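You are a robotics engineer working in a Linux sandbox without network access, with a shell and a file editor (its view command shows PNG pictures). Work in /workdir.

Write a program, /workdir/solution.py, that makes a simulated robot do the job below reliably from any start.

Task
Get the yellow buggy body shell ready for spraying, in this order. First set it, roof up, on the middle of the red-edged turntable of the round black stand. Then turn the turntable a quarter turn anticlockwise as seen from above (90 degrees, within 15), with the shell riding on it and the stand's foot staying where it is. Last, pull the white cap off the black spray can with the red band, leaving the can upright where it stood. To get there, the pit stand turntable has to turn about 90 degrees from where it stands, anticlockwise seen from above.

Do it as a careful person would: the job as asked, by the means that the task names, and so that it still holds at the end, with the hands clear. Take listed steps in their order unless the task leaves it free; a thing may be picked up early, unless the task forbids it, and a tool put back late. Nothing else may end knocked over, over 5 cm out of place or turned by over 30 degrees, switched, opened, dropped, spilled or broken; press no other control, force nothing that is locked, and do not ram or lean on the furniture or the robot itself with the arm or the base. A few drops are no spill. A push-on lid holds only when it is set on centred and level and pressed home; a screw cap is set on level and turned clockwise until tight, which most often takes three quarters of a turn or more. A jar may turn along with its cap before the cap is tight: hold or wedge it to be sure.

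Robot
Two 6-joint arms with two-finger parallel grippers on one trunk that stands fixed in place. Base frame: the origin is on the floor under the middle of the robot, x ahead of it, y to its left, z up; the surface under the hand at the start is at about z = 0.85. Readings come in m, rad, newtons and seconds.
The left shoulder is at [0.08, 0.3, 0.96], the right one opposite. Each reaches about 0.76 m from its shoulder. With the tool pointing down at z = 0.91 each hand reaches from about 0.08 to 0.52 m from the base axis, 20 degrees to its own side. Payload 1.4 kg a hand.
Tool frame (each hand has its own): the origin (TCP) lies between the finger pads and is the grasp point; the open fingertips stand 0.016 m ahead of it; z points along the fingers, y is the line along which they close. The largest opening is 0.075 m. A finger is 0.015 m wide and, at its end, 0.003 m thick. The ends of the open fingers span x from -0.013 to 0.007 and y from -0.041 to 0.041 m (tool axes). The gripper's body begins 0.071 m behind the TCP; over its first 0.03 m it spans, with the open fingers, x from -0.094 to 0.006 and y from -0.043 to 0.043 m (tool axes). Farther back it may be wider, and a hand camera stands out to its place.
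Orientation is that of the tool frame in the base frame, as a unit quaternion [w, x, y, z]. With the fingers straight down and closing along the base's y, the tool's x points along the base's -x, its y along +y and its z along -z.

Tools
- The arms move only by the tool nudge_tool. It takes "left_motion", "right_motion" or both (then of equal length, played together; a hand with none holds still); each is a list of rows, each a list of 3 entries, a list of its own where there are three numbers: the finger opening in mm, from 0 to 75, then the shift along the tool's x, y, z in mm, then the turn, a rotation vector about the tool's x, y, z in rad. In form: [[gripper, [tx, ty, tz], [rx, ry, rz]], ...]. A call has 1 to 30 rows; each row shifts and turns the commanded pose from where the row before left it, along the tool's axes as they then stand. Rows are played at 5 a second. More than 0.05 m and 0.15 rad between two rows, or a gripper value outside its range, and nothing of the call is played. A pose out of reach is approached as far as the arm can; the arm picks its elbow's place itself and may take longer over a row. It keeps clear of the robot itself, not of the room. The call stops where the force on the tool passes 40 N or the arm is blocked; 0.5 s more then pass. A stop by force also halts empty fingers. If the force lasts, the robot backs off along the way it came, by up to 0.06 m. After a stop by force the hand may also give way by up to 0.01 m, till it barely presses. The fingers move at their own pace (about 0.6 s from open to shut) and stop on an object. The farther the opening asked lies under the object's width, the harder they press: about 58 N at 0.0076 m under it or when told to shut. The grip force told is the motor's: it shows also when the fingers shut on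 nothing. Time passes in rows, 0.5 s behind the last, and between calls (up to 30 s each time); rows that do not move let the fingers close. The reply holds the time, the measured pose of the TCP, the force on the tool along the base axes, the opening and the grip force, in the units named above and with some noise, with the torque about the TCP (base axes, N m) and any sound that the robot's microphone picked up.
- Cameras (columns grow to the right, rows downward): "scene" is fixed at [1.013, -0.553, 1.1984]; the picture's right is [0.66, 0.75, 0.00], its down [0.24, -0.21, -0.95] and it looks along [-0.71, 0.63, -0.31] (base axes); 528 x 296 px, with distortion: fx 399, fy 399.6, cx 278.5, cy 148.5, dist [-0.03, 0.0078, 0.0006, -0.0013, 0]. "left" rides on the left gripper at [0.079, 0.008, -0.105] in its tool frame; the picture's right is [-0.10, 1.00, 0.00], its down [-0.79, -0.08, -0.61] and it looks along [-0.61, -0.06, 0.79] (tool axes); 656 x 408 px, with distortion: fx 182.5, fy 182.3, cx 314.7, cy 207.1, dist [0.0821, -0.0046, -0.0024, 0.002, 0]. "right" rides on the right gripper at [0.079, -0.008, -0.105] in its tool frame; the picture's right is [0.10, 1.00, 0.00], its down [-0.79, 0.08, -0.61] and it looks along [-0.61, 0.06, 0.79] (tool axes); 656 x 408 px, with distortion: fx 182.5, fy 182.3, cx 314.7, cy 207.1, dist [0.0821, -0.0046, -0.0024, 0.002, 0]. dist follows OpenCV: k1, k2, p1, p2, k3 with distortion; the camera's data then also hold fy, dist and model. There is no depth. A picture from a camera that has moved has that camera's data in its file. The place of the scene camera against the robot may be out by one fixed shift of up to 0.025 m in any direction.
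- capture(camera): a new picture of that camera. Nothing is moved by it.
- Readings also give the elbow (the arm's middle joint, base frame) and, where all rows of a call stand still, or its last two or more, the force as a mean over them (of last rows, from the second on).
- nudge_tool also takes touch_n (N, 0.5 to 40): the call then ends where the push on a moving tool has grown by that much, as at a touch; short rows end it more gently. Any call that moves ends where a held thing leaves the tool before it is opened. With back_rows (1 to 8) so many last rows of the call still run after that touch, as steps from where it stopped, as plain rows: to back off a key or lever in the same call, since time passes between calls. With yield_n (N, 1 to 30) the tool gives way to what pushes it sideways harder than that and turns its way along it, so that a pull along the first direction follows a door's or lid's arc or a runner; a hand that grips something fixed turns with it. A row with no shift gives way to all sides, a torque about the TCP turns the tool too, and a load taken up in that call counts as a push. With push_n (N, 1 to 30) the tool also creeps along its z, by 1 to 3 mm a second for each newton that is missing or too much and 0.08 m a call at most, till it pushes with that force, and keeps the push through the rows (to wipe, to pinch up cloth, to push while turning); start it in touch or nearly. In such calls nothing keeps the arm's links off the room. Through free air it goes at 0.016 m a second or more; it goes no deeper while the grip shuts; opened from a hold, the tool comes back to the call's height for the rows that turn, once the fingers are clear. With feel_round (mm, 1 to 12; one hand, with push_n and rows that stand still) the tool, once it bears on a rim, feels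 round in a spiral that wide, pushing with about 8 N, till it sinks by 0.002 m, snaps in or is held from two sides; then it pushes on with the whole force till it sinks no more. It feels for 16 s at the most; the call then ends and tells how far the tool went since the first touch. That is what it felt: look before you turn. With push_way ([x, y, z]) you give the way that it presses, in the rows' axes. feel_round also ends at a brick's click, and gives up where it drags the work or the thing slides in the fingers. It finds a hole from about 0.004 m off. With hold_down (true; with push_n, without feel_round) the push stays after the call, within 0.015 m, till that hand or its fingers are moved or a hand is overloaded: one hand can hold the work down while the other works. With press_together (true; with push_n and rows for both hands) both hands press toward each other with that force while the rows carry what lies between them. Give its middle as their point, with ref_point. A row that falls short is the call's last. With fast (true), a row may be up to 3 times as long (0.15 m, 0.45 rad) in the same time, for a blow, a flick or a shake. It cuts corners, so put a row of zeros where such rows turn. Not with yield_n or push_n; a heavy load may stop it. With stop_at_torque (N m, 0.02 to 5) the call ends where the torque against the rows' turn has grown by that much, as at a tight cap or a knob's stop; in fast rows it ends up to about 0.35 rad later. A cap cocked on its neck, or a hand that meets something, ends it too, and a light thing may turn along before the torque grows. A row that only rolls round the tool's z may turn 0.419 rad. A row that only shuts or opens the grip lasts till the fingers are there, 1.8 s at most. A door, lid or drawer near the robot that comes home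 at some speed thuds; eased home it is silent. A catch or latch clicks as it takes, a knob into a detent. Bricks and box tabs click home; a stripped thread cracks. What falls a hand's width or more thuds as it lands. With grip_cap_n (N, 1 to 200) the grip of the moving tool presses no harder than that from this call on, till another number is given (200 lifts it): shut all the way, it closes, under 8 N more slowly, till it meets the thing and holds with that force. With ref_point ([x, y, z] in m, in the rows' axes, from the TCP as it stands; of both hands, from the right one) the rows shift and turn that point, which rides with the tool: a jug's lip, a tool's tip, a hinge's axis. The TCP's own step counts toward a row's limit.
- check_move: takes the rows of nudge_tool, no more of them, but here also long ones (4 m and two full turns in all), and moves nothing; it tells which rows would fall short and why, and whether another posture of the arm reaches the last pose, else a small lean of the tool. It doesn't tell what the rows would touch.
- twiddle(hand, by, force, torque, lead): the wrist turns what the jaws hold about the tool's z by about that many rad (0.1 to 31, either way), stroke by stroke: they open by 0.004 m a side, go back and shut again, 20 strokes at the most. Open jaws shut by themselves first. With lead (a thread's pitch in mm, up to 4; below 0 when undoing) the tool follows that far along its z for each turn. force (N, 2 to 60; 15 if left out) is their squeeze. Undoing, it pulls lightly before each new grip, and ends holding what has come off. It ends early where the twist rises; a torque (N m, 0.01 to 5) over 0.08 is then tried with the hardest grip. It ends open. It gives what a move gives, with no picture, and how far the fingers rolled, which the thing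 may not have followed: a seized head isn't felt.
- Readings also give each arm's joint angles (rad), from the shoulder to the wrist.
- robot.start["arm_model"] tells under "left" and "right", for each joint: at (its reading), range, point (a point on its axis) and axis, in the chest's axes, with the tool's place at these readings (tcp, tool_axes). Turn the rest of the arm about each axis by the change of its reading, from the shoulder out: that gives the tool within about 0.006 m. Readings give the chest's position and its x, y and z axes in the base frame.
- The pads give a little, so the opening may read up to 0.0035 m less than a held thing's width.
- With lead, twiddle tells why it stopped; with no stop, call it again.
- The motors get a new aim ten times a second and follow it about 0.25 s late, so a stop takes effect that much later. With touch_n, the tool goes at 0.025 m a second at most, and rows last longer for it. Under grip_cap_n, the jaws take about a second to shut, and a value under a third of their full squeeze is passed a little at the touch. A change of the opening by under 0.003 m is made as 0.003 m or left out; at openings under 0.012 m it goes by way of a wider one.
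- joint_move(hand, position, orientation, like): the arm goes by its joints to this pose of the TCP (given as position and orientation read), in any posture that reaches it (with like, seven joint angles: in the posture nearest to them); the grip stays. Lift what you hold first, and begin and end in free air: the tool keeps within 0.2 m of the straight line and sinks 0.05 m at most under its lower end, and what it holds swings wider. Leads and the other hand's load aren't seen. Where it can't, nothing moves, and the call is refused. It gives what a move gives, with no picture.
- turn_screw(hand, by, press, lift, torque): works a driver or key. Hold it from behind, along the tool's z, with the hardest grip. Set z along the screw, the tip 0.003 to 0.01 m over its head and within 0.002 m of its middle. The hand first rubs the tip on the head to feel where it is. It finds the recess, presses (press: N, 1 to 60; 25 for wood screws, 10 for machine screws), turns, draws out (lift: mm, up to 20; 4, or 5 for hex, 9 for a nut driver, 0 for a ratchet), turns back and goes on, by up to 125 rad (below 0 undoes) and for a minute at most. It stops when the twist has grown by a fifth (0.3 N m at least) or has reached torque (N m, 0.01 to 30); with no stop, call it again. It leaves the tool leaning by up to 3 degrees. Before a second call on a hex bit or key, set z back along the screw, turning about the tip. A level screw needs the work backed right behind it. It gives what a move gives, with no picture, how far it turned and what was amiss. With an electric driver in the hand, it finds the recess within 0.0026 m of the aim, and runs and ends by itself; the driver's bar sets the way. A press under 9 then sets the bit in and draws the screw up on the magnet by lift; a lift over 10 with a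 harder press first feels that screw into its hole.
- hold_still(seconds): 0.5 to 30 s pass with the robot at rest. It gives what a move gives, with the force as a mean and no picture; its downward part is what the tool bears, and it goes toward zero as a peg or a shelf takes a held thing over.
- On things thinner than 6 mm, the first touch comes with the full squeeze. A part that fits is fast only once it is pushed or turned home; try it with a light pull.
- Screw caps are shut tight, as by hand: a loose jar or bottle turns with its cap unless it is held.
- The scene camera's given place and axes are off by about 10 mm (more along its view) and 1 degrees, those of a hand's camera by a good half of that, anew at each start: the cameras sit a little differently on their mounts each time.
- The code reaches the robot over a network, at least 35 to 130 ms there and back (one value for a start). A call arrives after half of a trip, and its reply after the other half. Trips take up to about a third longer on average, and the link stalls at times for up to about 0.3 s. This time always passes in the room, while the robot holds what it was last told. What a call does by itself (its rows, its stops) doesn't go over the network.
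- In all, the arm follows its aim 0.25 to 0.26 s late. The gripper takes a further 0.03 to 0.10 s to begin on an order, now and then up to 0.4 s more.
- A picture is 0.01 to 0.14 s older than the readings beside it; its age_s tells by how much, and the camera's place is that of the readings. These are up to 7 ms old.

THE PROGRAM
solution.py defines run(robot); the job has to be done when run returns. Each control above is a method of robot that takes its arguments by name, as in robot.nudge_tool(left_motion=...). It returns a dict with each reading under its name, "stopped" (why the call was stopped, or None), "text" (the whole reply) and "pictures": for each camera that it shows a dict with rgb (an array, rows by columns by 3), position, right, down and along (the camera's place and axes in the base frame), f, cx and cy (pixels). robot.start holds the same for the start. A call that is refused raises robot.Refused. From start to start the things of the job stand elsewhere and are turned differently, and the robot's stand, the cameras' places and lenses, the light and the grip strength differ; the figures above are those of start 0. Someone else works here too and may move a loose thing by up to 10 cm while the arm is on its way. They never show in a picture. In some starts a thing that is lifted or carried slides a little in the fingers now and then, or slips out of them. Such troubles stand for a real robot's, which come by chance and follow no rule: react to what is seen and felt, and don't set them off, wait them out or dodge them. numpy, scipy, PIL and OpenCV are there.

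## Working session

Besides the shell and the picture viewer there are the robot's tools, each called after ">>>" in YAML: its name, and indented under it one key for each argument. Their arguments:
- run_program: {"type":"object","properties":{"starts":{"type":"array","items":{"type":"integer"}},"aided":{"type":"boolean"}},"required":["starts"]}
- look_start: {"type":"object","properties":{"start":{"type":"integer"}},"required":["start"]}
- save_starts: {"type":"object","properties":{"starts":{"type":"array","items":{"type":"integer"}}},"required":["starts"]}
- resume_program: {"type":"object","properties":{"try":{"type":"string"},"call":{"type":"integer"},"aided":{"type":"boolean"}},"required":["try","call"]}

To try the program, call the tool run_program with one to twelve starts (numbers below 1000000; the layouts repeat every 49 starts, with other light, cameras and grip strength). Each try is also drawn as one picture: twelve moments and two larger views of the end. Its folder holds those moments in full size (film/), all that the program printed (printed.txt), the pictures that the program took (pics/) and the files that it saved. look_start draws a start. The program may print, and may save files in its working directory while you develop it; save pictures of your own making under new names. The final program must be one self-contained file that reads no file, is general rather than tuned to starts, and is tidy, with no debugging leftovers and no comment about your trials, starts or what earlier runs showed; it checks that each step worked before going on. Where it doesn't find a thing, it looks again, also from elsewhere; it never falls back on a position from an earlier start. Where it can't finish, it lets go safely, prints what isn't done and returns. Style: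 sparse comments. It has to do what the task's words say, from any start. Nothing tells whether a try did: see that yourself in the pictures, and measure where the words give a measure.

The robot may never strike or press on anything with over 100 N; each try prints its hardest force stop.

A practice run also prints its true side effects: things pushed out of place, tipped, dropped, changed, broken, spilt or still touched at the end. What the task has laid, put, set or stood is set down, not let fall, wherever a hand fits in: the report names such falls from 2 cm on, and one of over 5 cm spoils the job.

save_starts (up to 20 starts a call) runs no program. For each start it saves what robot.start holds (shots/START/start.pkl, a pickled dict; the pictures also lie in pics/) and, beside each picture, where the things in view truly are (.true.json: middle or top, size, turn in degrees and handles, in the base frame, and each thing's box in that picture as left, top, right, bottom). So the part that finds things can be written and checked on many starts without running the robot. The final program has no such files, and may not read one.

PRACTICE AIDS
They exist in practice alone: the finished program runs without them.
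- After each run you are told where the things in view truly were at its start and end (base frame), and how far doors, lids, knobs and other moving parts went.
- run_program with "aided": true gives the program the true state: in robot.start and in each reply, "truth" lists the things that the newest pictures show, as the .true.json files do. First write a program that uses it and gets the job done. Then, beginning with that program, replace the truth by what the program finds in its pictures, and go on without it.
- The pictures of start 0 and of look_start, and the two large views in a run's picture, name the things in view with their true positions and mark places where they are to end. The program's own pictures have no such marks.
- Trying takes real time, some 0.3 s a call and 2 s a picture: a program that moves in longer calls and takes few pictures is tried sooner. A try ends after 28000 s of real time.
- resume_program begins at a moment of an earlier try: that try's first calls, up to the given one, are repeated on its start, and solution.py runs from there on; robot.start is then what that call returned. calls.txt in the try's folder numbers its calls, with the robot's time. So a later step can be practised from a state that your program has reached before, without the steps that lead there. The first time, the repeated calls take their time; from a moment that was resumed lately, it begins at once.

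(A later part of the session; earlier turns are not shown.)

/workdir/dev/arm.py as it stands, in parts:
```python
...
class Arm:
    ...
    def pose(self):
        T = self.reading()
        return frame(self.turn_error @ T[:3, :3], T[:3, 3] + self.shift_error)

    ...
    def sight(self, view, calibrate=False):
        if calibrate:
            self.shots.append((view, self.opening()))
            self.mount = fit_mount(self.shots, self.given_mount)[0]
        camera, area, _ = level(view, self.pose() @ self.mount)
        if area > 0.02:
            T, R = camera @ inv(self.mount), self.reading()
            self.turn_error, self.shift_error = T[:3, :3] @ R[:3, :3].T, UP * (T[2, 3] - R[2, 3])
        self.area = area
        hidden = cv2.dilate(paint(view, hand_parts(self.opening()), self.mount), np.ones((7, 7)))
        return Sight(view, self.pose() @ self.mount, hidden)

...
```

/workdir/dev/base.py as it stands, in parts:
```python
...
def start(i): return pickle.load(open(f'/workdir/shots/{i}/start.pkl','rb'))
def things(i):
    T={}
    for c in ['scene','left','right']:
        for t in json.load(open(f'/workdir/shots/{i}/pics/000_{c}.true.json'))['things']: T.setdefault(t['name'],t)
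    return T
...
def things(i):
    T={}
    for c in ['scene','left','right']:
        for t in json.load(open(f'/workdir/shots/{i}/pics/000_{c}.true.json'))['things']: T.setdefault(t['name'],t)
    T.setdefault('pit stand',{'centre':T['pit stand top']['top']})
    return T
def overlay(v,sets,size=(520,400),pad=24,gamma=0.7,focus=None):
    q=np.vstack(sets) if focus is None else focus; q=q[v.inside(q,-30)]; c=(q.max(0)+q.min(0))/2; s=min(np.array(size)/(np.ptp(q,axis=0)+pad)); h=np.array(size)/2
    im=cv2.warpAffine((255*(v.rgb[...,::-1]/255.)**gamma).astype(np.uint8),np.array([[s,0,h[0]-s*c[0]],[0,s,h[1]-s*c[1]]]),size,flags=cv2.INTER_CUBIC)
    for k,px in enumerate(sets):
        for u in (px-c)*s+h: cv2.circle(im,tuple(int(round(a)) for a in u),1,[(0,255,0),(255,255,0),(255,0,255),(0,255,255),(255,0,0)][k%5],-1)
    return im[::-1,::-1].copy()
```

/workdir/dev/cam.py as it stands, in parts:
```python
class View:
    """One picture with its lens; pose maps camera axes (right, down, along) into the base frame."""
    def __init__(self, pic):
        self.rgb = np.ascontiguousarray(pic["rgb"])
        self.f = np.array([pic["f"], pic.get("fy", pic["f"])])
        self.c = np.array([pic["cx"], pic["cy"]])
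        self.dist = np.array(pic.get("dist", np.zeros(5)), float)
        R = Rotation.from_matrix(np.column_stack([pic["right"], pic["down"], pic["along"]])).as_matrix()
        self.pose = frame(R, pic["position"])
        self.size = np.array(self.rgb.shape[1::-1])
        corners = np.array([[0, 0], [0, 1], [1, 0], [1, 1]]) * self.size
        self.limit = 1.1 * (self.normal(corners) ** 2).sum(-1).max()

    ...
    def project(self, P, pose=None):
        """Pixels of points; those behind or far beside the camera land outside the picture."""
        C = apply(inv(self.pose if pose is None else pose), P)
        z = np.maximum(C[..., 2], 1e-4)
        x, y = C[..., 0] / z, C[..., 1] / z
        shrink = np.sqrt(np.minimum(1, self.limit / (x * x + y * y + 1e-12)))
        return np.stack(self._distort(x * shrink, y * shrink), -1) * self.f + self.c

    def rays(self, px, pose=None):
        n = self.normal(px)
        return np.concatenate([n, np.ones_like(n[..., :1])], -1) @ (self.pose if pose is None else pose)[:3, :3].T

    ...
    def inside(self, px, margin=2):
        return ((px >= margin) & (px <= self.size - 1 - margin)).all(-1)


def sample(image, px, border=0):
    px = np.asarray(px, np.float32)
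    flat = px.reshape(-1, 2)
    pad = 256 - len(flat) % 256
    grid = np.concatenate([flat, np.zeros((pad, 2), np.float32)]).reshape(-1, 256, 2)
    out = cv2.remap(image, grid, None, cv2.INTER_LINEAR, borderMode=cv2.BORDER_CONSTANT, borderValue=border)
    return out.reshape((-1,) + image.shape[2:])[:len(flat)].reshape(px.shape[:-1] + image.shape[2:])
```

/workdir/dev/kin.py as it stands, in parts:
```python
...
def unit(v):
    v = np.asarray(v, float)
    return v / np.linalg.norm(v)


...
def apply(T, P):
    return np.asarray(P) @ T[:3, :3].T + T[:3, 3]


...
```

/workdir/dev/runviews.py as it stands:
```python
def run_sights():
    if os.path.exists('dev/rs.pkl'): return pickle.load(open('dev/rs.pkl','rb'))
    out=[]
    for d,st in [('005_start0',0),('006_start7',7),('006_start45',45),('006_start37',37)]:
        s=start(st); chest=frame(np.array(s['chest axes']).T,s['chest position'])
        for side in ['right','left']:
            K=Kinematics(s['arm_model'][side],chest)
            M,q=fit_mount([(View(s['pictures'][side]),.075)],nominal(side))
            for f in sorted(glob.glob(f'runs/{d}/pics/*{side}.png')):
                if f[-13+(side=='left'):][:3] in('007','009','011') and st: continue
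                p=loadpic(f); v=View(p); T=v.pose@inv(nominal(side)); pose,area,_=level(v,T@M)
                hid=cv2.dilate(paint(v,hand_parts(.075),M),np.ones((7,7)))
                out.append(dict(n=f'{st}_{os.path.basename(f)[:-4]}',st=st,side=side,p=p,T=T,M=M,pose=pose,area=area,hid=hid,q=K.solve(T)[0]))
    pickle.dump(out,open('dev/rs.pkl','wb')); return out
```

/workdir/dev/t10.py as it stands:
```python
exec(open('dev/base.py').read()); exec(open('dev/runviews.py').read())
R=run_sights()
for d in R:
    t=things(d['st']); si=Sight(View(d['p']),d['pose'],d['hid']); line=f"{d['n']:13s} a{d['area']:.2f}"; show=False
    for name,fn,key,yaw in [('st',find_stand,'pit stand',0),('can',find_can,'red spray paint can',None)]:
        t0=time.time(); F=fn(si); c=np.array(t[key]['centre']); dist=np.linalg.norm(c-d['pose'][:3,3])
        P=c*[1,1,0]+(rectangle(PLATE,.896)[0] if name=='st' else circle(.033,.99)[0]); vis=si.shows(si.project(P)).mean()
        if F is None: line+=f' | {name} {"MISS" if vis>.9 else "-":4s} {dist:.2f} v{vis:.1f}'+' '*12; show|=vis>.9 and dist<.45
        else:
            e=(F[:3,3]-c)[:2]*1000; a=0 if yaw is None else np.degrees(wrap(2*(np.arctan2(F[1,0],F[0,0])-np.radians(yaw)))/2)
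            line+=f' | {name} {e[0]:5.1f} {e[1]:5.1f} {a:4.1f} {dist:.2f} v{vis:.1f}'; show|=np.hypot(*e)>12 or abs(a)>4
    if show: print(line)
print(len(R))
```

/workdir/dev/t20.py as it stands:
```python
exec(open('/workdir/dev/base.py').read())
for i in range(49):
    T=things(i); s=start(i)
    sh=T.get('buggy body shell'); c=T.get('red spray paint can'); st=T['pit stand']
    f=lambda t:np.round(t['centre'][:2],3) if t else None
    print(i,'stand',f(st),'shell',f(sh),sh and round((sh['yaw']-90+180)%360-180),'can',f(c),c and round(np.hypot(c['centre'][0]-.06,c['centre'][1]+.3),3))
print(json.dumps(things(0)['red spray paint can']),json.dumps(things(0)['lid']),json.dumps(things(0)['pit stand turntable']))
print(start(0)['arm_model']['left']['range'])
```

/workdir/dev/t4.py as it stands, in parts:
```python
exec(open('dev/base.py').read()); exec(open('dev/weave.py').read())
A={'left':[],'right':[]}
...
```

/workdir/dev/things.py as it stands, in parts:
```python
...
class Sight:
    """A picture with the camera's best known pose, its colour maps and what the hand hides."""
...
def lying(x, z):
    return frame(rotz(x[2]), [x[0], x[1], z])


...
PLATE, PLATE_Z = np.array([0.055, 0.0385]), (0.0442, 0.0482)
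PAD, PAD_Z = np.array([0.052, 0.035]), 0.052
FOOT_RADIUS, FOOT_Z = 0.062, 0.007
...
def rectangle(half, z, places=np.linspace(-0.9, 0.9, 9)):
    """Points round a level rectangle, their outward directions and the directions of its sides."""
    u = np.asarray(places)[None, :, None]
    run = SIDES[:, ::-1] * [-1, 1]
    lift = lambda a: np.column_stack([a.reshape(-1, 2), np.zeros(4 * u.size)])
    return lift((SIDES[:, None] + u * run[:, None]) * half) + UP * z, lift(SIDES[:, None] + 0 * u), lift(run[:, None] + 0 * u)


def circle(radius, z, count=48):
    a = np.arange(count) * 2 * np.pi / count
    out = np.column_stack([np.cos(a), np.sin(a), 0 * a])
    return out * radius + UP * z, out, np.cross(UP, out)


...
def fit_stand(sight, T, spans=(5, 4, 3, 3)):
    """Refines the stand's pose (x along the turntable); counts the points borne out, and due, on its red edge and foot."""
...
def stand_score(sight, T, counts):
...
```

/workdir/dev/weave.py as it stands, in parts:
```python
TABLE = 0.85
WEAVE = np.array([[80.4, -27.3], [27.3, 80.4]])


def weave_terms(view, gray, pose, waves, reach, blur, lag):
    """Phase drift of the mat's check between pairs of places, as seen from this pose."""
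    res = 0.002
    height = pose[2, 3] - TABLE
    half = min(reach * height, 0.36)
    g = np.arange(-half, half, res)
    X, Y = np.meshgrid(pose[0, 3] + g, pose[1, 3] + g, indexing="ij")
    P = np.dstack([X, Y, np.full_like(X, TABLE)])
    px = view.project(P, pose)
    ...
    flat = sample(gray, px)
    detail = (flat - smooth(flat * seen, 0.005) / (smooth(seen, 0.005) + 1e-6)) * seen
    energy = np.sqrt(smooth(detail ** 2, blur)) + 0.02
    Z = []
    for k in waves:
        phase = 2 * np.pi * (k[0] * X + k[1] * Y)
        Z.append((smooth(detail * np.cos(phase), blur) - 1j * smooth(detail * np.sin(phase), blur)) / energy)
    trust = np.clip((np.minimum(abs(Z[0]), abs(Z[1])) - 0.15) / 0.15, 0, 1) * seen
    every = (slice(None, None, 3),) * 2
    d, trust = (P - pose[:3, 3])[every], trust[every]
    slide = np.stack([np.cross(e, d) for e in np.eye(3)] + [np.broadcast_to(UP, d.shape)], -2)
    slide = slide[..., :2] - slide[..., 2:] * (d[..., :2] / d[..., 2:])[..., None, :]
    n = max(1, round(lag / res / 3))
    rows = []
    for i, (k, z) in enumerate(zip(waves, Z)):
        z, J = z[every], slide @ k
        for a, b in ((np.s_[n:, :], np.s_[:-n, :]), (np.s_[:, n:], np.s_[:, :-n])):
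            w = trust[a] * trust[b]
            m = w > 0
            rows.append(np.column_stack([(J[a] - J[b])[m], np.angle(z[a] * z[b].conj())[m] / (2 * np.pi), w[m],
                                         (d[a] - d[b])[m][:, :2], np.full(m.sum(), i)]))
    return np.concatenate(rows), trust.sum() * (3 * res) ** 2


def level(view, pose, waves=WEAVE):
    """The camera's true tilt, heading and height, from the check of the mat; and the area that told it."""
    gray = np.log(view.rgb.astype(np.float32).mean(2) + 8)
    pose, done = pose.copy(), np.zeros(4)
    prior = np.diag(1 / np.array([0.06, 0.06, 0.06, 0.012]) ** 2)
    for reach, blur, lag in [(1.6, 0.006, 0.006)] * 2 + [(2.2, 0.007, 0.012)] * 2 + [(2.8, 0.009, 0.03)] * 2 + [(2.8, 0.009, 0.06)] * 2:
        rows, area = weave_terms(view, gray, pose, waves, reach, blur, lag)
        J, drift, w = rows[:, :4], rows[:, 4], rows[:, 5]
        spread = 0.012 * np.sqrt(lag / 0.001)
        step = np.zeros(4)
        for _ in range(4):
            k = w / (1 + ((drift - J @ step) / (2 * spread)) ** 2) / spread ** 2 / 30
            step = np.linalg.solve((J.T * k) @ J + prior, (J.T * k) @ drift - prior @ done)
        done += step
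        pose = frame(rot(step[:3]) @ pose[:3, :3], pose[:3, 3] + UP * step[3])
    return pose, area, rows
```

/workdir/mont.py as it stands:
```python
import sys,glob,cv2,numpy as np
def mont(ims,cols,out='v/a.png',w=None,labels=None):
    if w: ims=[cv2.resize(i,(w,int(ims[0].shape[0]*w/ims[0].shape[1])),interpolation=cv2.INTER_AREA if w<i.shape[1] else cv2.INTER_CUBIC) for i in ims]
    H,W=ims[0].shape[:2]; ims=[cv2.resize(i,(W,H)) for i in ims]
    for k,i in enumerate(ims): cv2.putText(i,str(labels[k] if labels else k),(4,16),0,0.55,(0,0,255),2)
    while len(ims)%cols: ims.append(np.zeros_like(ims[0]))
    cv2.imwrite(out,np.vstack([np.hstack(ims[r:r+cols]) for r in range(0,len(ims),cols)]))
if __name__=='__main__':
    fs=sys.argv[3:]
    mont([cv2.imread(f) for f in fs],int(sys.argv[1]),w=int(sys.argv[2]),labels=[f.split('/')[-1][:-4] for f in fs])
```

View /workdir/start0/pics/000_scene.png

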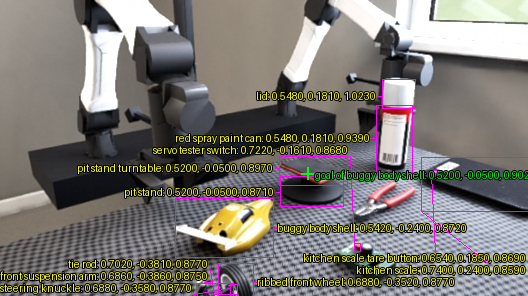

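```bash
cd /workdir; time python3 dev/t10.py; python3 dev/t20.py; cat dev/t24.py
```

```text
0_037_right   a0.08 | st MISS 0.18 v1.0             | can -    0.33 v0.5            
7_062_right   a0.04 | st MISS 0.36 v1.0             | can  24.7  62.1  0.0 0.63 v1.0
7_067_right   a0.04 | st  -1.1  -2.7  0.3 0.39 v1.0 | can   2.8  15.7  0.0 0.68 v1.0
7_072_right   a0.05 | st -    0.18 v0.7             | can  12.3  45.4  0.0 0.40 v1.0
7_075_right   a0.03 | st MISS 0.18 v1.0             | can   9.0  63.9  0.0 0.44 v1.0
7_077_right   a0.03 | st   4.3  -7.4  5.6 0.37 v1.0 | can  16.5  -6.7  0.0 0.59 v1.0
7_000_left    a0.03 | st  -3.1  -3.7 -8.7 0.45 v0.6 | can -    0.29 v0.0            
7_087_left    a0.01 | st -    0.37 v0.4             | can MISS 0.19 v1.0            
45_032_right  a0.10 | st -14.1   0.1  0.2 0.37 v0.6 | can -14.4  14.9  0.0 0.66 v1.0
45_037_right  a0.07 | st MISS 0.39 v1.0             | can -    0.69 v0.0            
45_056_right  a0.06 | st  -9.3  -6.5  0.8 0.42 v1.0 | can  19.2 108.0  0.0 0.70 v0.8
45_061_right  a0.03 | st MISS 0.45 v1.0             | can -    0.74 v0.0            
45_066_right  a0.06 | st MISS 0.15 v1.0             | can -    0.41 v0.0            
45_069_right  a0.03 | st MISS 0.15 v0.9             | can  -8.0  11.0  0.0 0.45 v1.0
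45_071_right  a0.04 | st -12.8   5.6 -0.3 0.39 v1.0 | can  -9.5  14.6  0.0 0.60 v1.0
45_074_left   a0.02 | st   3.4 -12.4  7.1 0.56 v1.0 | can  10.9 -12.4  0.0 0.38 v1.0
45_076_left   a0.04 | st MISS 0.46 v1.0             | can MISS 0.26 v1.0            
45_078_left   a0.02 | st MISS 0.43 v1.0             | can  12.3 -15.5  0.0 0.22 v1.0
45_081_left   a0.01 | st MISS 0.41 v1.0             | can MISS 0.19 v1.0            
45_083_left   a0.05 | st   2.2 -12.8  5.0 0.42 v1.0 | can  11.3 -14.3  0.0 0.20 v0.9
37_027_right  a0.08 | st   2.7  -6.9  4.2 0.32 v1.0 | can -    0.52 v0.0            
37_062_right  a0.05 | st MISS 0.39 v1.0             | can  41.9 119.7  0.0 0.61 v0.5
37_067_right  a0.05 | st MISS 0.41 v1.0             | can   3.8 -16.1  0.0 0.66 v1.0
37_072_right  a0.06 | st -    0.19 v0.8             | can  38.5 254.6  0.0 0.39 v0.3
37_075_right  a0.04 | st MISS 0.18 v1.0             | can  -3.4 250.5  0.0 0.44 v0.4
37_077_right  a0.02 | st  10.1 -12.8  4.8 0.38 v1.0 | can  21.1  -3.6  0.0 0.56 v1.0
37_000_left   a0.01 | st   8.5  12.6 -17.1 0.51 v0.9 | can -    0.27 v0.0            
37_084_left   a0.03 | st  -2.9  -2.5 12.0 0.46 v1.0 | can   6.5  -2.6  0.0 0.22 v1.0
37_087_left   a0.01 | st MISS 0.44 v1.0             | can MISS 0.20 v1.0            
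89
0 stand [ 0.52 -0.05] shell [ 0.542 -0.24 ] 113 can [0.548 0.181] 0.685
1 stand [ 0.62 -0.05] shell [ 0.635 -0.245] 136 can [0.589 0.192] 0.722
2 stand [0.52 0.  ] shell [ 0.538 -0.158] 176 can [0.468 0.209] 0.652
3 stand [0.62 0.  ] shell [ 0.669 -0.139] -179 can [0.554 0.221] 0.718
4 stand [ 0.57 -0.05] shell [ 0.627 -0.279] -180 can [0.511 0.163] 0.646
5 stand [ 0.57 -0.05] shell [ 0.58  -0.271] -172 can [0.465 0.091] 0.563
6 stand [ 0.57 -0.1 ] shell [ 0.503 -0.426] 35 can [0.426 0.104] 0.545
7 stand [ 0.57 -0.05] shell [ 0.521 -0.271] 156 can [0.605 0.251] 0.775
8 stand [ 0.62 -0.05] shell [ 0.631 -0.327] -97 can [0.603 0.161] 0.712
9 stand [ 0.52 -0.05] shell [ 0.542 -0.242] 100 can [0.437 0.255] 0.671
10 stand [ 0.57 -0.05] shell [ 0.544 -0.255] 98 can [0.501 0.094] 0.591
11 stand [0.57 0.  ] shell [ 0.537 -0.189] 178 can [0.602 0.213] 0.746
12 stand [0.57 0.  ] shell [ 0.495 -0.169] 170 can [0.615 0.275] 0.799
13 stand [ 0.52 -0.05] shell [ 0.432 -0.235] 10 can [0.545 0.263] 0.743
14 stand [ 0.62 -0.05] shell [ 0.671 -0.292] 95 can [0.501 0.116] 0.606
15 stand [0.52 0.  ] shell [ 0.524 -0.259] 160 can [0.439 0.251] 0.669
16 stand [0.57 0.  ] shell [ 0.529 -0.297] 143 can [0.437 0.255] 0.671
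17 stand [ 0.57 -0.05] shell [ 0.57  -0.301] 28 can [0.506 0.076] 0.583
18 stand [0.62 0.1 ] shell [ 0.63  -0.175] -40 can [0.501 0.294] 0.74
19 stand [ 0.57 -0.05] shell [ 0.542 -0.251] 175 can [0.591 0.084] 0.655
20 stand [ 0.57 -0.05] shell [ 0.584 -0.406] 27 can [0.501 0.246] 0.702
21 stand [ 0.57 -0.05] shell [ 0.55  -0.249] 87 can [0.499 0.082] 0.582
22 stand [0.62 0.  ] shell [ 0.567 -0.354] 45 can [0.522 0.157] 0.65
23 stand [ 0.57 -0.1 ] shell [ 0.606 -0.337] -64 can [0.449 0.116] 0.57
24 stand [ 0.62 -0.05] shell [ 0.572 -0.371] 163 can [0.562 0.207] 0.713
25 stand [ 0.57 -0.05] shell [ 0.562 -0.216] 14 can [0.618 0.242] 0.778
26 stand [ 0.62 -0.1 ] shell [ 0.56  -0.306] 114 can [0.637 0.104] 0.704
27 stand [ 0.52 -0.05] shell [ 0.48  -0.265] 158 can [0.416 0.213] 0.624
28 stand [ 0.57 -0.05] shell [ 0.511 -0.24 ] -69 can [0.435 0.121] 0.564
29 stand [ 0.57 -0.05] shell [ 0.552 -0.366] 52 can [0.599 0.102] 0.672
30 stand [0.57 0.  ] shell [ 0.558 -0.29 ] -136 can [0.457 0.181] 0.624
31 stand [0.57 0.  ] shell [ 0.552 -0.363] 149 can [0.476 0.252] 0.691
32 stand [ 0.52 -0.1 ] shell [ 0.498 -0.417] 70 can [0.564 0.172] 0.691
33 stand [ 0.62 -0.05] shell [ 0.541 -0.284] -108 can [0.602 0.267] 0.784
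34 stand [ 0.62 -0.1 ] shell [ 0.559 -0.302] 109 can [0.535 0.159] 0.661
35 stand [ 0.62 -0.05] shell [ 0.639 -0.268] -44 can [0.587 0.081] 0.65
36 stand [ 0.57 -0.05] shell [ 0.479 -0.268] 117 can [0.574 0.246] 0.75
37 stand [ 0.57 -0.05] shell [ 0.478 -0.258] -84 can [0.481 0.243] 0.687
38 stand [ 0.57 -0.05] shell [ 0.566 -0.258] -93 can [0.446 0.222] 0.649
39 stand [ 0.52 -0.05] shell [ 0.411 -0.358] 112 can [0.379 0.168] 0.566
40 stand [ 0.62 -0.1 ] shell [ 0.593 -0.458] -133 can [0.629 0.095] 0.693
41 stand [ 0.62 -0.1 ] shell [ 0.631 -0.315] 121 can [0.584 0.042] 0.626
42 stand [ 0.57 -0.1 ] shell [ 0.571 -0.324] -94 can [0.605 0.153] 0.709
43 stand [ 0.62 -0.1 ] shell [ 0.545 -0.308] -149 can [0.539 0.11 ] 0.631
44 stand [ 0.57 -0.1 ] shell [ 0.579 -0.311] -47 can [0.551 0.097] 0.631
45 stand [ 0.62 -0.05] shell [ 0.556 -0.329] -8 can [0.568 0.268] 0.762
46 stand [ 0.62 -0.05] shell [ 0.604 -0.329] -20 can [0.495 0.119] 0.604
47 stand [ 0.57 -0.1 ] shell [ 0.524 -0.35 ] 75 can [0.516 0.113] 0.615
48 stand [ 0.57 -0.05] shell [ 0.596 -0.289] 85 can [0.502 0.197] 0.665
{"name": "red spray paint can", "centre": [0.548, 0.181, 0.939], "size": [0.066, 0.066, 0.179], "yaw": -96.0, "tilt": 0, "foot_top_z": [0.85, 1.029], "box": [376, 105, 412, 173]} {"name": "lid", "centre": [0.548, 0.181, 1.023], "size": [0.066, 0.066, 0.051], "yaw": -96.0, "tilt": 0, "foot_top_z": [0.997, 1.049], "box": [382, 79, 415, 108]} {"name": "pit stand turntable", "centre": [0.52, -0.05, 0.897], "handles": [[0.468, -0.05, 0.897]], "moves": "turns", "axis": [0.0, 0.0, 1.0], "pivot": [0.52, -0.05, 0.85], "now": -0.0, "shut_open": [0.0, 360.0], "box": [279, 156, 347, 185]}
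[[-2.58309, 3.01942], [-1.53589, 2.05949], [0.0, 0.0], [0.03491, 3.05433], [-1.53589, 1.53589], [0.03491, 3.10669], [-2.05949, 2.05949]]
exec(open('/workdir/dev/base.py').read()); exec(open('/workdir/dev/body.py').read())
src=open('/workdir/dev/arm.py').read(); exec(src)
from scipy.spatial.distance import cdist
s=start(4); ch=frame(np.array(s['chest axes']).T,s['chest position'])
K={k:Kinematics(s['arm_model'][k],ch) for k in ('left','right')}
def gap(A,B): return (cdist(A[:,:3],B[:,:3])-A[:,3:]-B[:,3]).min()
def cyl(B,c,r,z0,z1):
    a=np.hypot(*(B[:,:2]-c[:2]).T)-r; b=np.maximum(B[:,2]-z1,z0-B[:,2])
    return (np.hypot(np.maximum(a,0),np.maximum(b,0))+np.minimum(np.maximum(a,b),0)-B[:,3]).min()
c=np.zeros(3)
print('rows: angle between; best clearance for tiltR')
for tl,zl in [(90,.965),(85,.955),(80,.945),(75,.935),(70,.925)]:
    GL=aim(c+UP*zl,np.radians(tl),0); BL=hand_balls(GL,0.065)
    print('left',tl,zl,'table',(BL[:,2]-BL[:,3]).min().round(3)-.85,'can',round(cyl(BL[2*len(FINGER_BALLS):],c,.033,.85,1.1),3))
    for ang in (50,60,70,80,90,100,110,120,135):
        out=[]
        for tr_ in (30,45,60,75,90):
            GR=aim(c+UP*1.032,np.radians(tr_),np.radians(ang))
            out.append(min(gap(BL,hand_balls(GR@frame(p=[0,0,-d]),0.075)) for d in (0,0.02,0.04)))
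        print('   ',ang,(np.array(out)*1000).round())
for side,z,tilts in (('left',.945,(80,)),('right',1.032,(45,60,75,90))):
  for t in tilts:
    print(side,t)
    for off in (0,20,40,55,70):
        ok=[r for r in np.arange(.25,.85,.005) if K[side].solve(aim(K[side].base*[1,1,0]+[r,0,z],np.radians(t),np.radians(off)))[1]>0.0]
        print('  off',off,ok and (round(ok[0],3),round(ok[-1],3)))
real	0m46.195s
user	0m46.199s
sys	0m0.211s
```

```bash
cd /workdir; cat > dev/t30.py <<'EOF'
exec(open('dev/base.py').read()); exec(open('dev/runviews.py').read())
R={d['n']:d for d in run_sights()}
ims=[];labels=[]
for n in ['0_037_right','7_075_right','45_066_right','45_069_right','37_075_right','7_062_right']:
    d=R[n]; t=things(d['st']); si=Sight(View(d['p']),d['pose'],d['hid']); c=np.array(t['pit stand']['centre'])
    T0=lying([c[0],c[1],0],TABLE)
    T,counts=fit_stand(si,T0,spans=(10,8,5,4,3,3)); print(n,(T[:3,3]-T0[:3,3])*1000,counts.tolist(),round(stand_score(si,T,counts),2))
    sets=[si.project(apply(T,s[0])) for s in (rectangle(PLATE,PLATE_Z[0]),rectangle(PAD,PAD_Z),circle(FOOT_RADIUS,0))]
    ims.append(overlay(si.view,sets)); labels.append(n)
mont(ims,3,labels=labels)
EOF
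python3 dev/t30.py
```

```text
0_037_right [-2.3074  6.48    0.3151] [[19, 36], [8, 8]] 1.07
7_075_right [ 2.9023 -1.5705 -0.018 ] [[10, 18], [0, 0]] 0.42
45_066_right [-0.6259 10.053   0.0338] [[9, 36], [0, 4]] -0.07
45_069_right [-6.5073 -1.7672 -0.2314] [[12, 17], [1, 3]] 0.57
37_075_right [-1.267  -4.2428 -0.1589] [[12, 18], [0, 0]] 0.28
7_062_right [-0.6197 -4.3346 -0.248 ] [[19, 36], [18, 20]] 1.29
```

View /workdir/v/a.png

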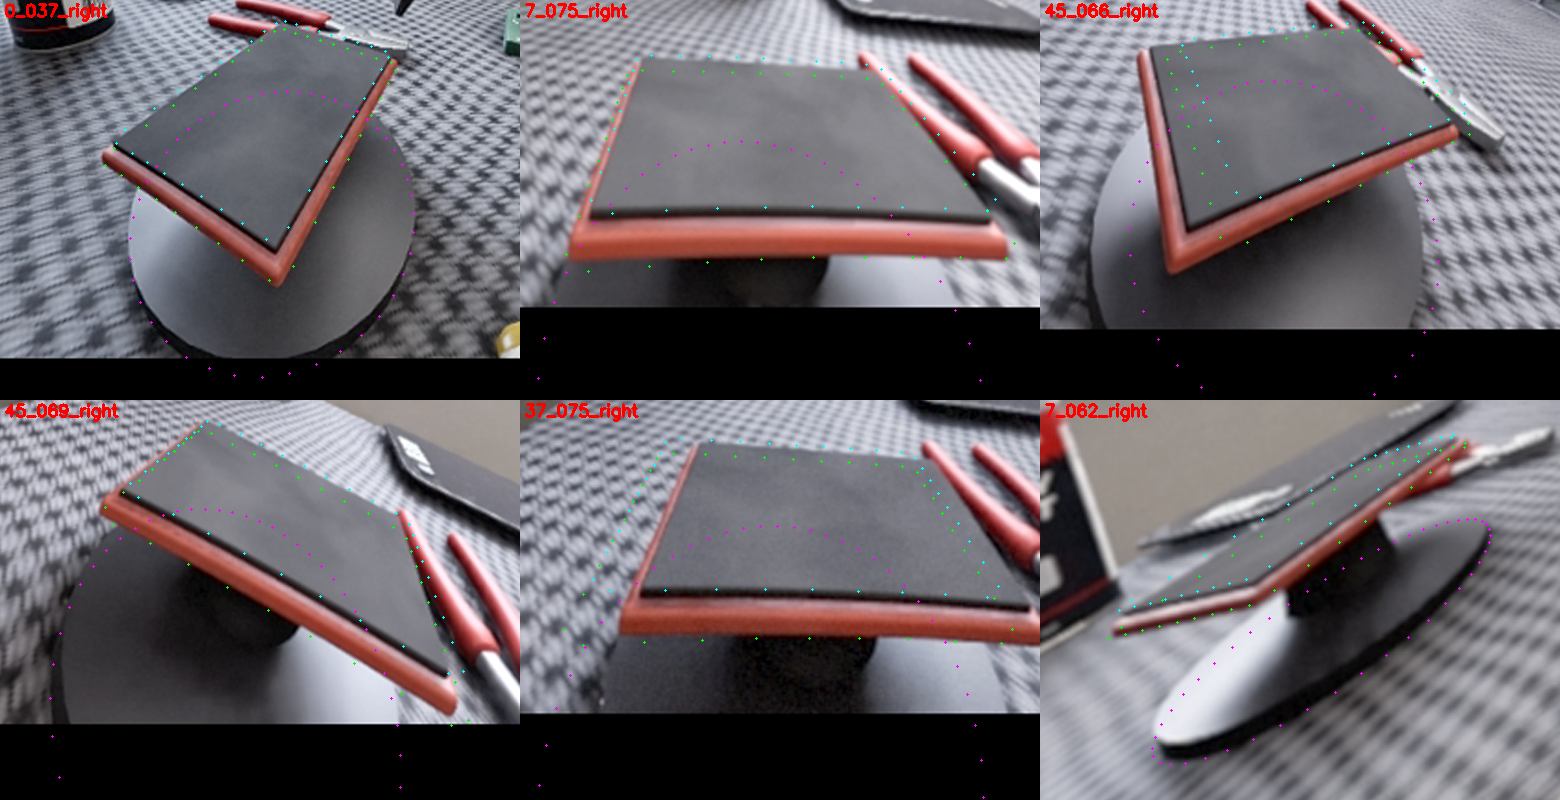

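```bash
cd /workdir; cat > dev/t31.py <<'EOF'
exec(open('dev/base.py').read())
D={}
for i in range(49):
    T=things(i); s=np.array(T['pit stand']['centre'])*[1,1,0]
    for c in ['scene','left','right']:
        for t in json.load(open(f'/workdir/shots/{i}/pics/000_{c}.true.json'))['things']:
            if 'size' in t and 'centre' in t: D.setdefault(t['name'],[]).append([*(np.array(t['centre'])-s)[:2],t['foot_top_z'][1],*t['size']])
for k,v in D.items():
    v=np.array(v); print(k,len(v),v.min(0)[:3],v.max(0)[:3],v[0,3:])
print(np.array([start(i)['left_position']+start(i)['right_position']+start(i)['chest position'] for i in range(60)]).round(3)[::6])
EOF
python3 dev/t31.py; python3 mont.py 2 760 runs/006_start7/pics/08[0-9]_left.png runs/006_start45/pics/076_left.png
```

```text
buggy body shell 147 [-0.109 -0.363  0.895] [ 0.057 -0.139  0.895] [0.098 0.207 0.044]
red spray paint can 147 [-0.144  0.126  1.029] [0.048 0.318 1.029] [0.066 0.066 0.179]
lid 147 [-0.144  0.126  1.049] [0.048 0.318 1.049] [0.066 0.066 0.051]
pit stand 132 [0.    0.    0.892] [0.    0.    0.892] [0.124 0.124 0.042]
ribbed front wheel 192 [ 0.168 -0.45   0.905] [ 0.17  -0.302  0.905] [0.055 0.055 0.016]
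kitchen scale 105 [0.22  0.29  0.868] [0.22  0.29  0.868] [0.17  0.22  0.018]
pliers 108 [0.118 0.058 0.867] [0.118 0.058 0.867] [0.173 0.04  0.016]
servo tester 12 [ 0.22  -0.115  0.87 ] [ 0.22  -0.115  0.87 ] [0.048 0.07  0.02 ]
wheel nut 3 [ 0.17  -0.459  0.88 ] [ 0.17  -0.459  0.88 ] [0.006 0.006 0.004]
[[ 0.398  0.303  0.885  0.398 -0.297  0.884 -0.    -0.     0.96 ]
 [ 0.397  0.302  0.886  0.284 -0.578  0.886 -0.    -0.     0.96 ]
 [ 0.396  0.3    0.885  0.397 -0.299  0.884 -0.    -0.     0.96 ]
 [ 0.307  0.3    0.885  0.397 -0.301  0.884  0.     0.     0.96 ]
 [ 0.398  0.301  0.885  0.321 -0.541  0.886  0.    -0.     0.96 ]
 [ 0.399  0.3    0.886  0.336 -0.527  0.887 -0.    -0.     0.96 ]
 [ 0.398  0.3    0.885  0.335 -0.527  0.887  0.     0.     0.96 ]
 [ 0.397  0.301  0.886  0.308 -0.556  0.887 -0.     0.     0.96 ]
 [ 0.393  0.297  0.892  0.399 -0.301  0.884  0.     0.     0.96 ]
 [ 0.397  0.3    0.886  0.397 -0.301  0.884  0.     0.     0.96 ]]
```

View /workdir/v/a.png

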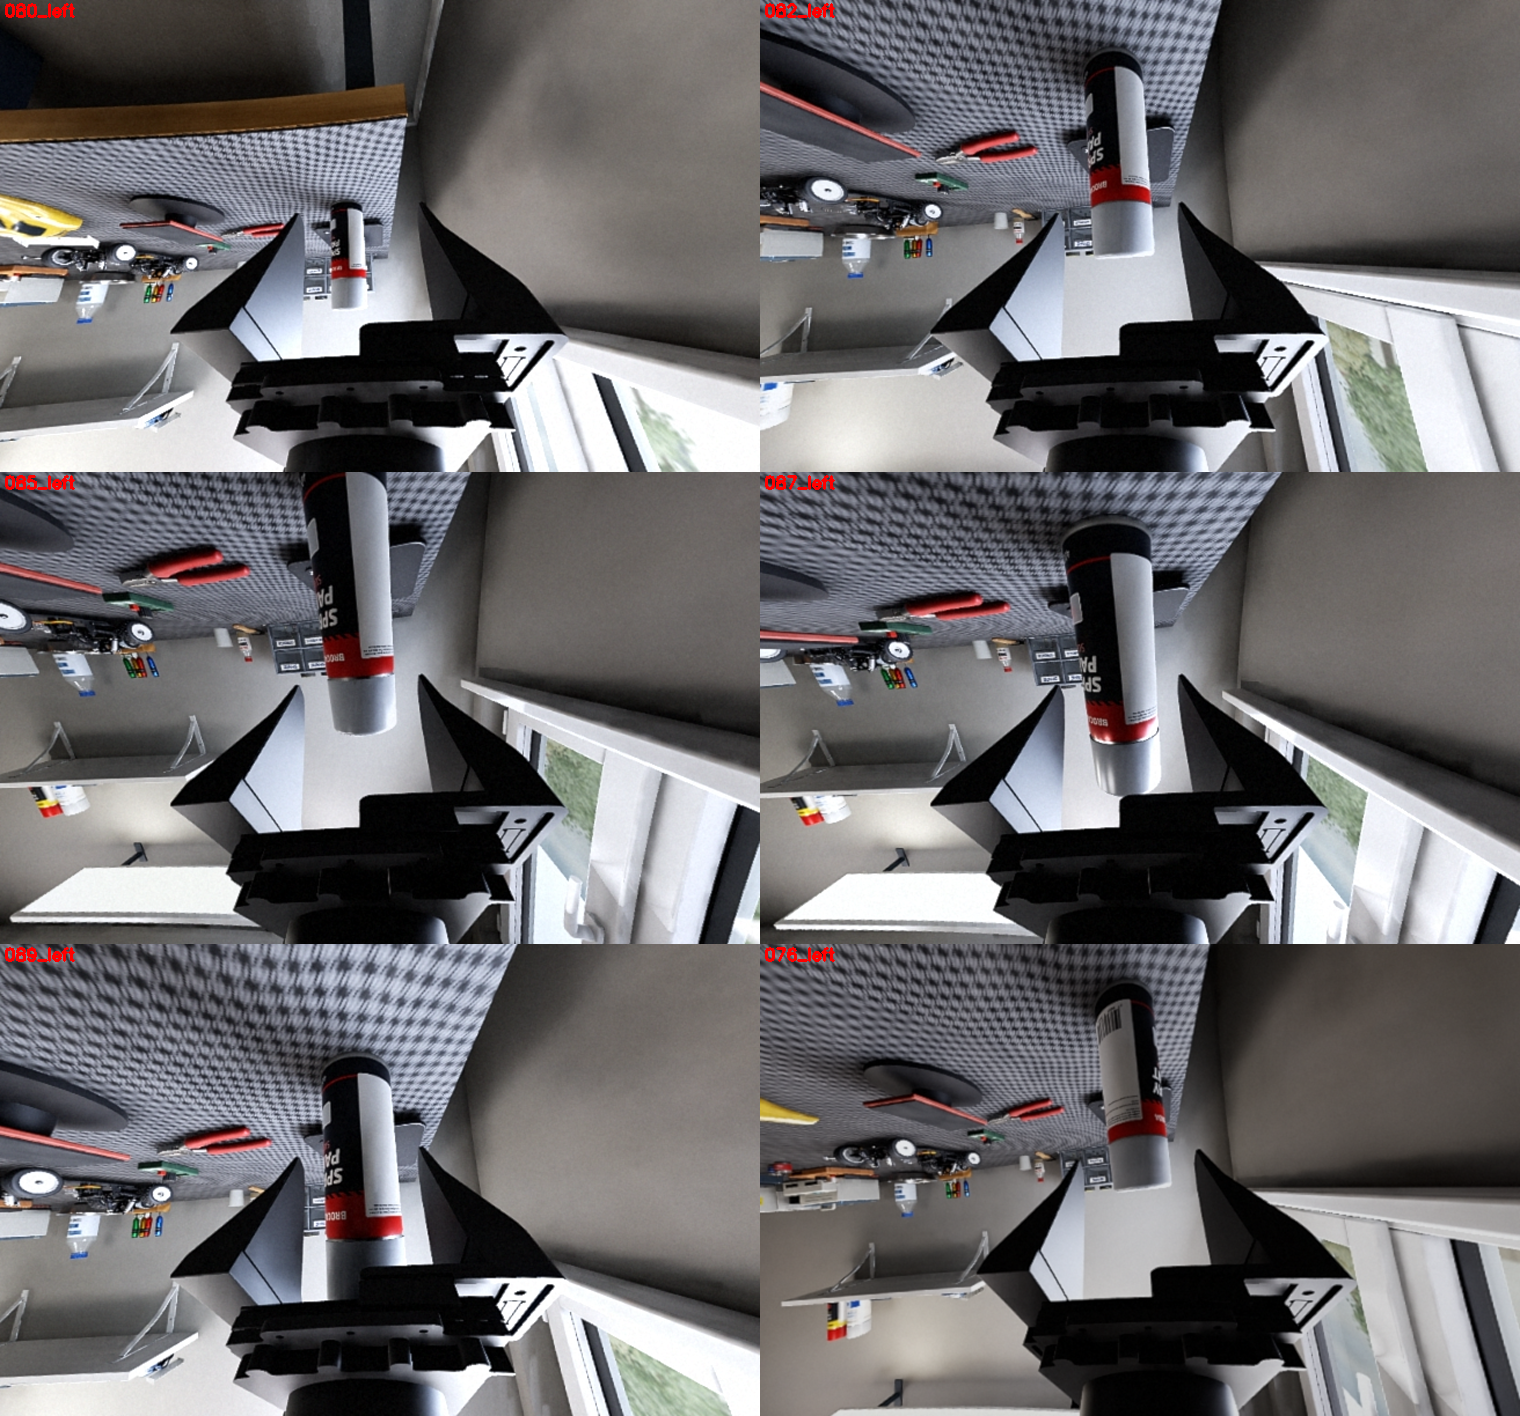

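```bash
cd /workdir; cat > dev/t32.py <<'EOF'
exec(open('dev/base.py').read()); exec(open('dev/runviews.py').read())
R={d['n']:d for d in run_sights()}
def ray(n,x,y,ox,oy):
    d=R[n]; v=View(d['p']); return d['pose'][:3,3], unit(v.rays(np.array([(x-ox)/1.1585,(y-oy)/1.1585]),d['pose']))
def meet(rs,ax):
    A=[];b=[]
    for o,d in rs:
        n=unit(d[ax][::-1]*[1,-1]); A.append(n); b.append(n@o[ax])
    x=np.linalg.lstsq(np.array(A),np.array(b),rcond=None)[0]; return x,np.array(A)@x-b
for n in ['7_080_left','7_082_left','7_085_left','7_087_left','7_089_left']: print(n,R[n]['pose'][:3,3],R[n]['area'])
print('corner xy',meet([ray('7_085_left',483,570,0,472),ray('7_087_left',1242,600,760,472),ray('7_082_left',1222,100,760,0),ray('7_080_left',420,150,0,0),ray('7_089_left',468,1120,0,944)],[0,1]))
print('sill wall yz',meet([ray('7_085_left',760,722,0,472),ray('7_087_left',1520,812,760,472),ray('7_082_left',1520,274,760,0),ray('7_080_left',760,360,0,0),ray('7_089_left',760,1343,0,944)],[1,2]))
o,d=ray('7_080_left',432,60,0,0); print('floor',[o+d*(z-o[2])/d[2] for z in (0,0.08)])
o,d=ray('7_080_left',405,115,0,0); print('mat corner',o+d*(0.85-o[2])/d[2])
for n,x,y,ox,oy in [('7_085_left',760,722,0,472),('7_085_left',760,760,0,472),('7_085_left',760,795,0,472),('7_082_left',1520,274,760,0),('7_082_left',1520,300,760,0),('7_082_left',1520,330,760,0),('7_080_left',760,360,0,0),('7_080_left',760,400,0,0),('7_080_left',760,435,0,0)]:
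    o,d=ray(n,x,y,ox,oy); print(n,o[1:],d[2]/d[1])
EOF
python3 dev/t32.py
```

```text
7_080_left [0.2096 0.3102 1.0303] 0.037099555
7_082_left [0.3797 0.2833 1.0525] 0.039972268
7_085_left [0.3951 0.2814 0.9786] 0.022871573
7_087_left [0.4147 0.2794 0.9267] 0.011719165
7_089_left [0.4206 0.2789 0.9823] 0.046854034
corner xy (array([1.1534, 0.538 ]), array([ 0.0086, -0.0247,  0.0146,  0.0091, -0.0075]))
sill wall yz (array([0.5388, 1.0739]), array([-0.0184, -0.0013,  0.0054,  0.001 ,  0.0135]))
floor [array([0.9998, 0.6041, 0.    ]), array([0.9384, 0.5813, 0.08  ])]
mat corner [0.3958 0.3462 0.85  ]
7_085_left [0.2814 0.9786] 0.29557872398756685
7_085_left [0.2814 0.9786] 0.40183862156997224
7_085_left [0.2814 0.9786] 0.5012087639909674
7_082_left [0.2833 1.0525] 0.10485638159402344
7_082_left [0.2833 1.0525] 0.17918696443535406
7_082_left [0.2833 1.0525] 0.2660868349573988
7_080_left [0.3102 1.0303] 0.19493245693250313
7_080_left [0.3102 1.0303] 0.3014581183280324
7_080_left [0.3102 1.0303] 0.3959772507740938
```

```bash
cd /workdir; python3 - <<'EOF'
import re
s=open('dev/weave.py').read()
old=s[s.index('def weave_terms'):s.index('    every = (slice')]
new='''def weave(view, pose, P, seen, blur):
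    """On a level grid of points: the two waves of the mat's check, and how surely they are there."""
    px = view.project(P, pose)
    seen = (seen & view.inside(px)).astype(np.float32)
    smooth = lambda a, s: cv2.GaussianBlur(a.astype(np.float32), (0, 0), s / CELL)
    flat = sample(view.gray, px)
    detail = (flat - smooth(flat * seen, 0.005) / (smooth(seen, 0.005) + 1e-6)) * seen
    energy = np.sqrt(smooth(detail ** 2, blur)) + 0.02
    phases = [2 * np.pi * P[..., :2] @ k for k in WEAVE]
    Z = [(smooth(detail * np.cos(a), blur) - 1j * smooth(detail * np.sin(a), blur)) / energy for a in phases]
    return Z, np.clip((np.minimum(abs(Z[0]), abs(Z[1])) - 0.15) / 0.15, 0, 1) * seen


def grid(x, y, z=TABLE):
    X, Y = np.meshgrid(x, y, indexing="ij")
    return np.dstack([X, Y, np.full_like(X, z)])


def weave_terms(view, pose, reach, blur, lag):
    """Phase drift of the mat's check between pairs of places, as seen from this pose."""
    half = min(reach * (pose[2, 3] - TABLE), 0.36)
    g = np.arange(-half, half, CELL)
    P = grid(pose[0, 3] + g, pose[1, 3] + g)
    Z, trust = weave(view, pose, P, np.hypot(g[:, None], g) < half, blur)
'''
s=s.replace(old,new).replace('lag / res / 3','lag / CELL / 3').replace('(3 * res) ** 2','(3 * CELL) ** 2')
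s=s.replace('for i, (k, z) in enumerate(zip(waves, Z)):','for k, z in zip(WEAVE, Z):')
s=s.replace('''(2 * np.pi), w[m],
                                         (d[a] - d[b])[m][:, :2], np.full(m.sum(), i)]))''','(2 * np.pi), w[m]]))')
s=s.replace('def level(view, pose, waves=WEAVE):','def level(view, pose):').replace("    gray = np.log(view.rgb.astype(np.float32).mean(2) + 8)\n","").replace('weave_terms(view, gray, pose, waves, reach','weave_terms(view, pose, reach').replace('return pose, area, rows','return pose, area')
s=s.replace('TABLE = 0.85\n','TABLE = 0.85\nCELL = 0.002\n')
open('dev/weave.py','w').write(s)
s=open('dev/cam.py').read()
s=s.replace('''        self.f = ''','''        self.gray = np.log(self.rgb.astype(np.float32).mean(2) + 8)
        self.f = ''')
open('dev/cam.py','w').write(s)
s=open('dev/runviews.py').read().replace('pose,area,_=','pose,area='); open('dev/runviews.py','w').write(s)
s=open('dev/arm.py').read().replace('camera, area, _ =','camera, area ='); open('dev/arm.py','w').write(s)
EOF
cat dev/weave.py | sed -n 18,60p
cat > dev/t33.py <<'EOF'
exec(open('dev/base.py').read()); exec(open('dev/runviews.py').read())
R=run_sights(); ims=[];lab=[]
P=grid(np.arange(.2,.9,CELL),np.arange(-.7,.6,CELL))
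for st in (0,7,45,37):
    acc=0;n=0
    for d in R:
        if d['st']==st and d['area']>0.02:
            v=View(d['p']); t0=time.time(); Z,t=weave(v,d['pose'],P,sample(d['hid'],v.project(P,d['pose']))==0,0.006); n+=1
            acc=np.maximum(acc,t)
            if n==3: ims.append(cv2.cvtColor((t*255).astype(np.uint8)[::-1,::-1],cv2.COLOR_GRAY2BGR)); lab.append(d['n'])
    ims.append(cv2.cvtColor((acc*255).astype(np.uint8)[::-1,::-1],cv2.COLOR_GRAY2BGR)); lab.append(f'{st} all {n}')
print(time.time()-t0)
mont(ims,2,labels=lab,w=560)
EOF
python3 dev/t33.py
```

```text
def grid(x, y, z=TABLE):
    X, Y = np.meshgrid(x, y, indexing="ij")
    return np.dstack([X, Y, np.full_like(X, z)])


def weave_terms(view, pose, reach, blur, lag):
    """Phase drift of the mat's check between pairs of places, as seen from this pose."""
    half = min(reach * (pose[2, 3] - TABLE), 0.36)
    g = np.arange(-half, half, CELL)
    P = grid(pose[0, 3] + g, pose[1, 3] + g)
    Z, trust = weave(view, pose, P, np.hypot(g[:, None], g) < half, blur)
    every = (slice(None, None, 3),) * 2
    d, trust = (P - pose[:3, 3])[every], trust[every]
    slide = np.stack([np.cross(e, d) for e in np.eye(3)] + [np.broadcast_to(UP, d.shape)], -2)
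    slide = slide[..., :2] - slide[..., 2:] * (d[..., :2] / d[..., 2:])[..., None, :]
    n = max(1, round(lag / CELL / 3))
    rows = []
    for k, z in zip(WEAVE, Z):
        z, J = z[every], slide @ k
        for a, b in ((np.s_[n:, :], np.s_[:-n, :]), (np.s_[:, n:], np.s_[:, :-n])):
            w = trust[a] * trust[b]
            m = w > 0
            rows.append(np.column_stack([(J[a] - J[b])[m], np.angle(z[a] * z[b].conj())[m] / (2 * np.pi), w[m]]))
    return np.concatenate(rows), trust.sum() * (3 * CELL) ** 2


def level(view, pose):
    """The camera's true tilt, heading and height, from the check of the mat; and the area that told it."""
    pose, done = pose.copy(), np.zeros(4)
    prior = np.diag(1 / np.array([0.06, 0.06, 0.06, 0.012]) ** 2)
    for reach, blur, lag in [(1.6, 0.006, 0.006)] * 2 + [(2.2, 0.007, 0.012)] * 2 + [(2.8, 0.009, 0.03)] * 2 + [(2.8, 0.009, 0.06)] * 2:
        rows, area = weave_terms(view, pose, reach, blur, lag)
        J, drift, w = rows[:, :4], rows[:, 4], rows[:, 5]
        spread = 0.012 * np.sqrt(lag / 0.001)
        step = np.zeros(4)
        for _ in range(4):
            k = w / (1 + ((drift - J @ step) / (2 * spread)) ** 2) / spread ** 2 / 30
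            step = np.linalg.solve((J.T * k) @ J + prior, (J.T * k) @ drift - prior @ done)
        done += step
        pose = frame(rot(step[:3]) @ pose[:3, :3], pose[:3, 3] + UP * step[3])
    return pose, area
0.04721355438232422
```

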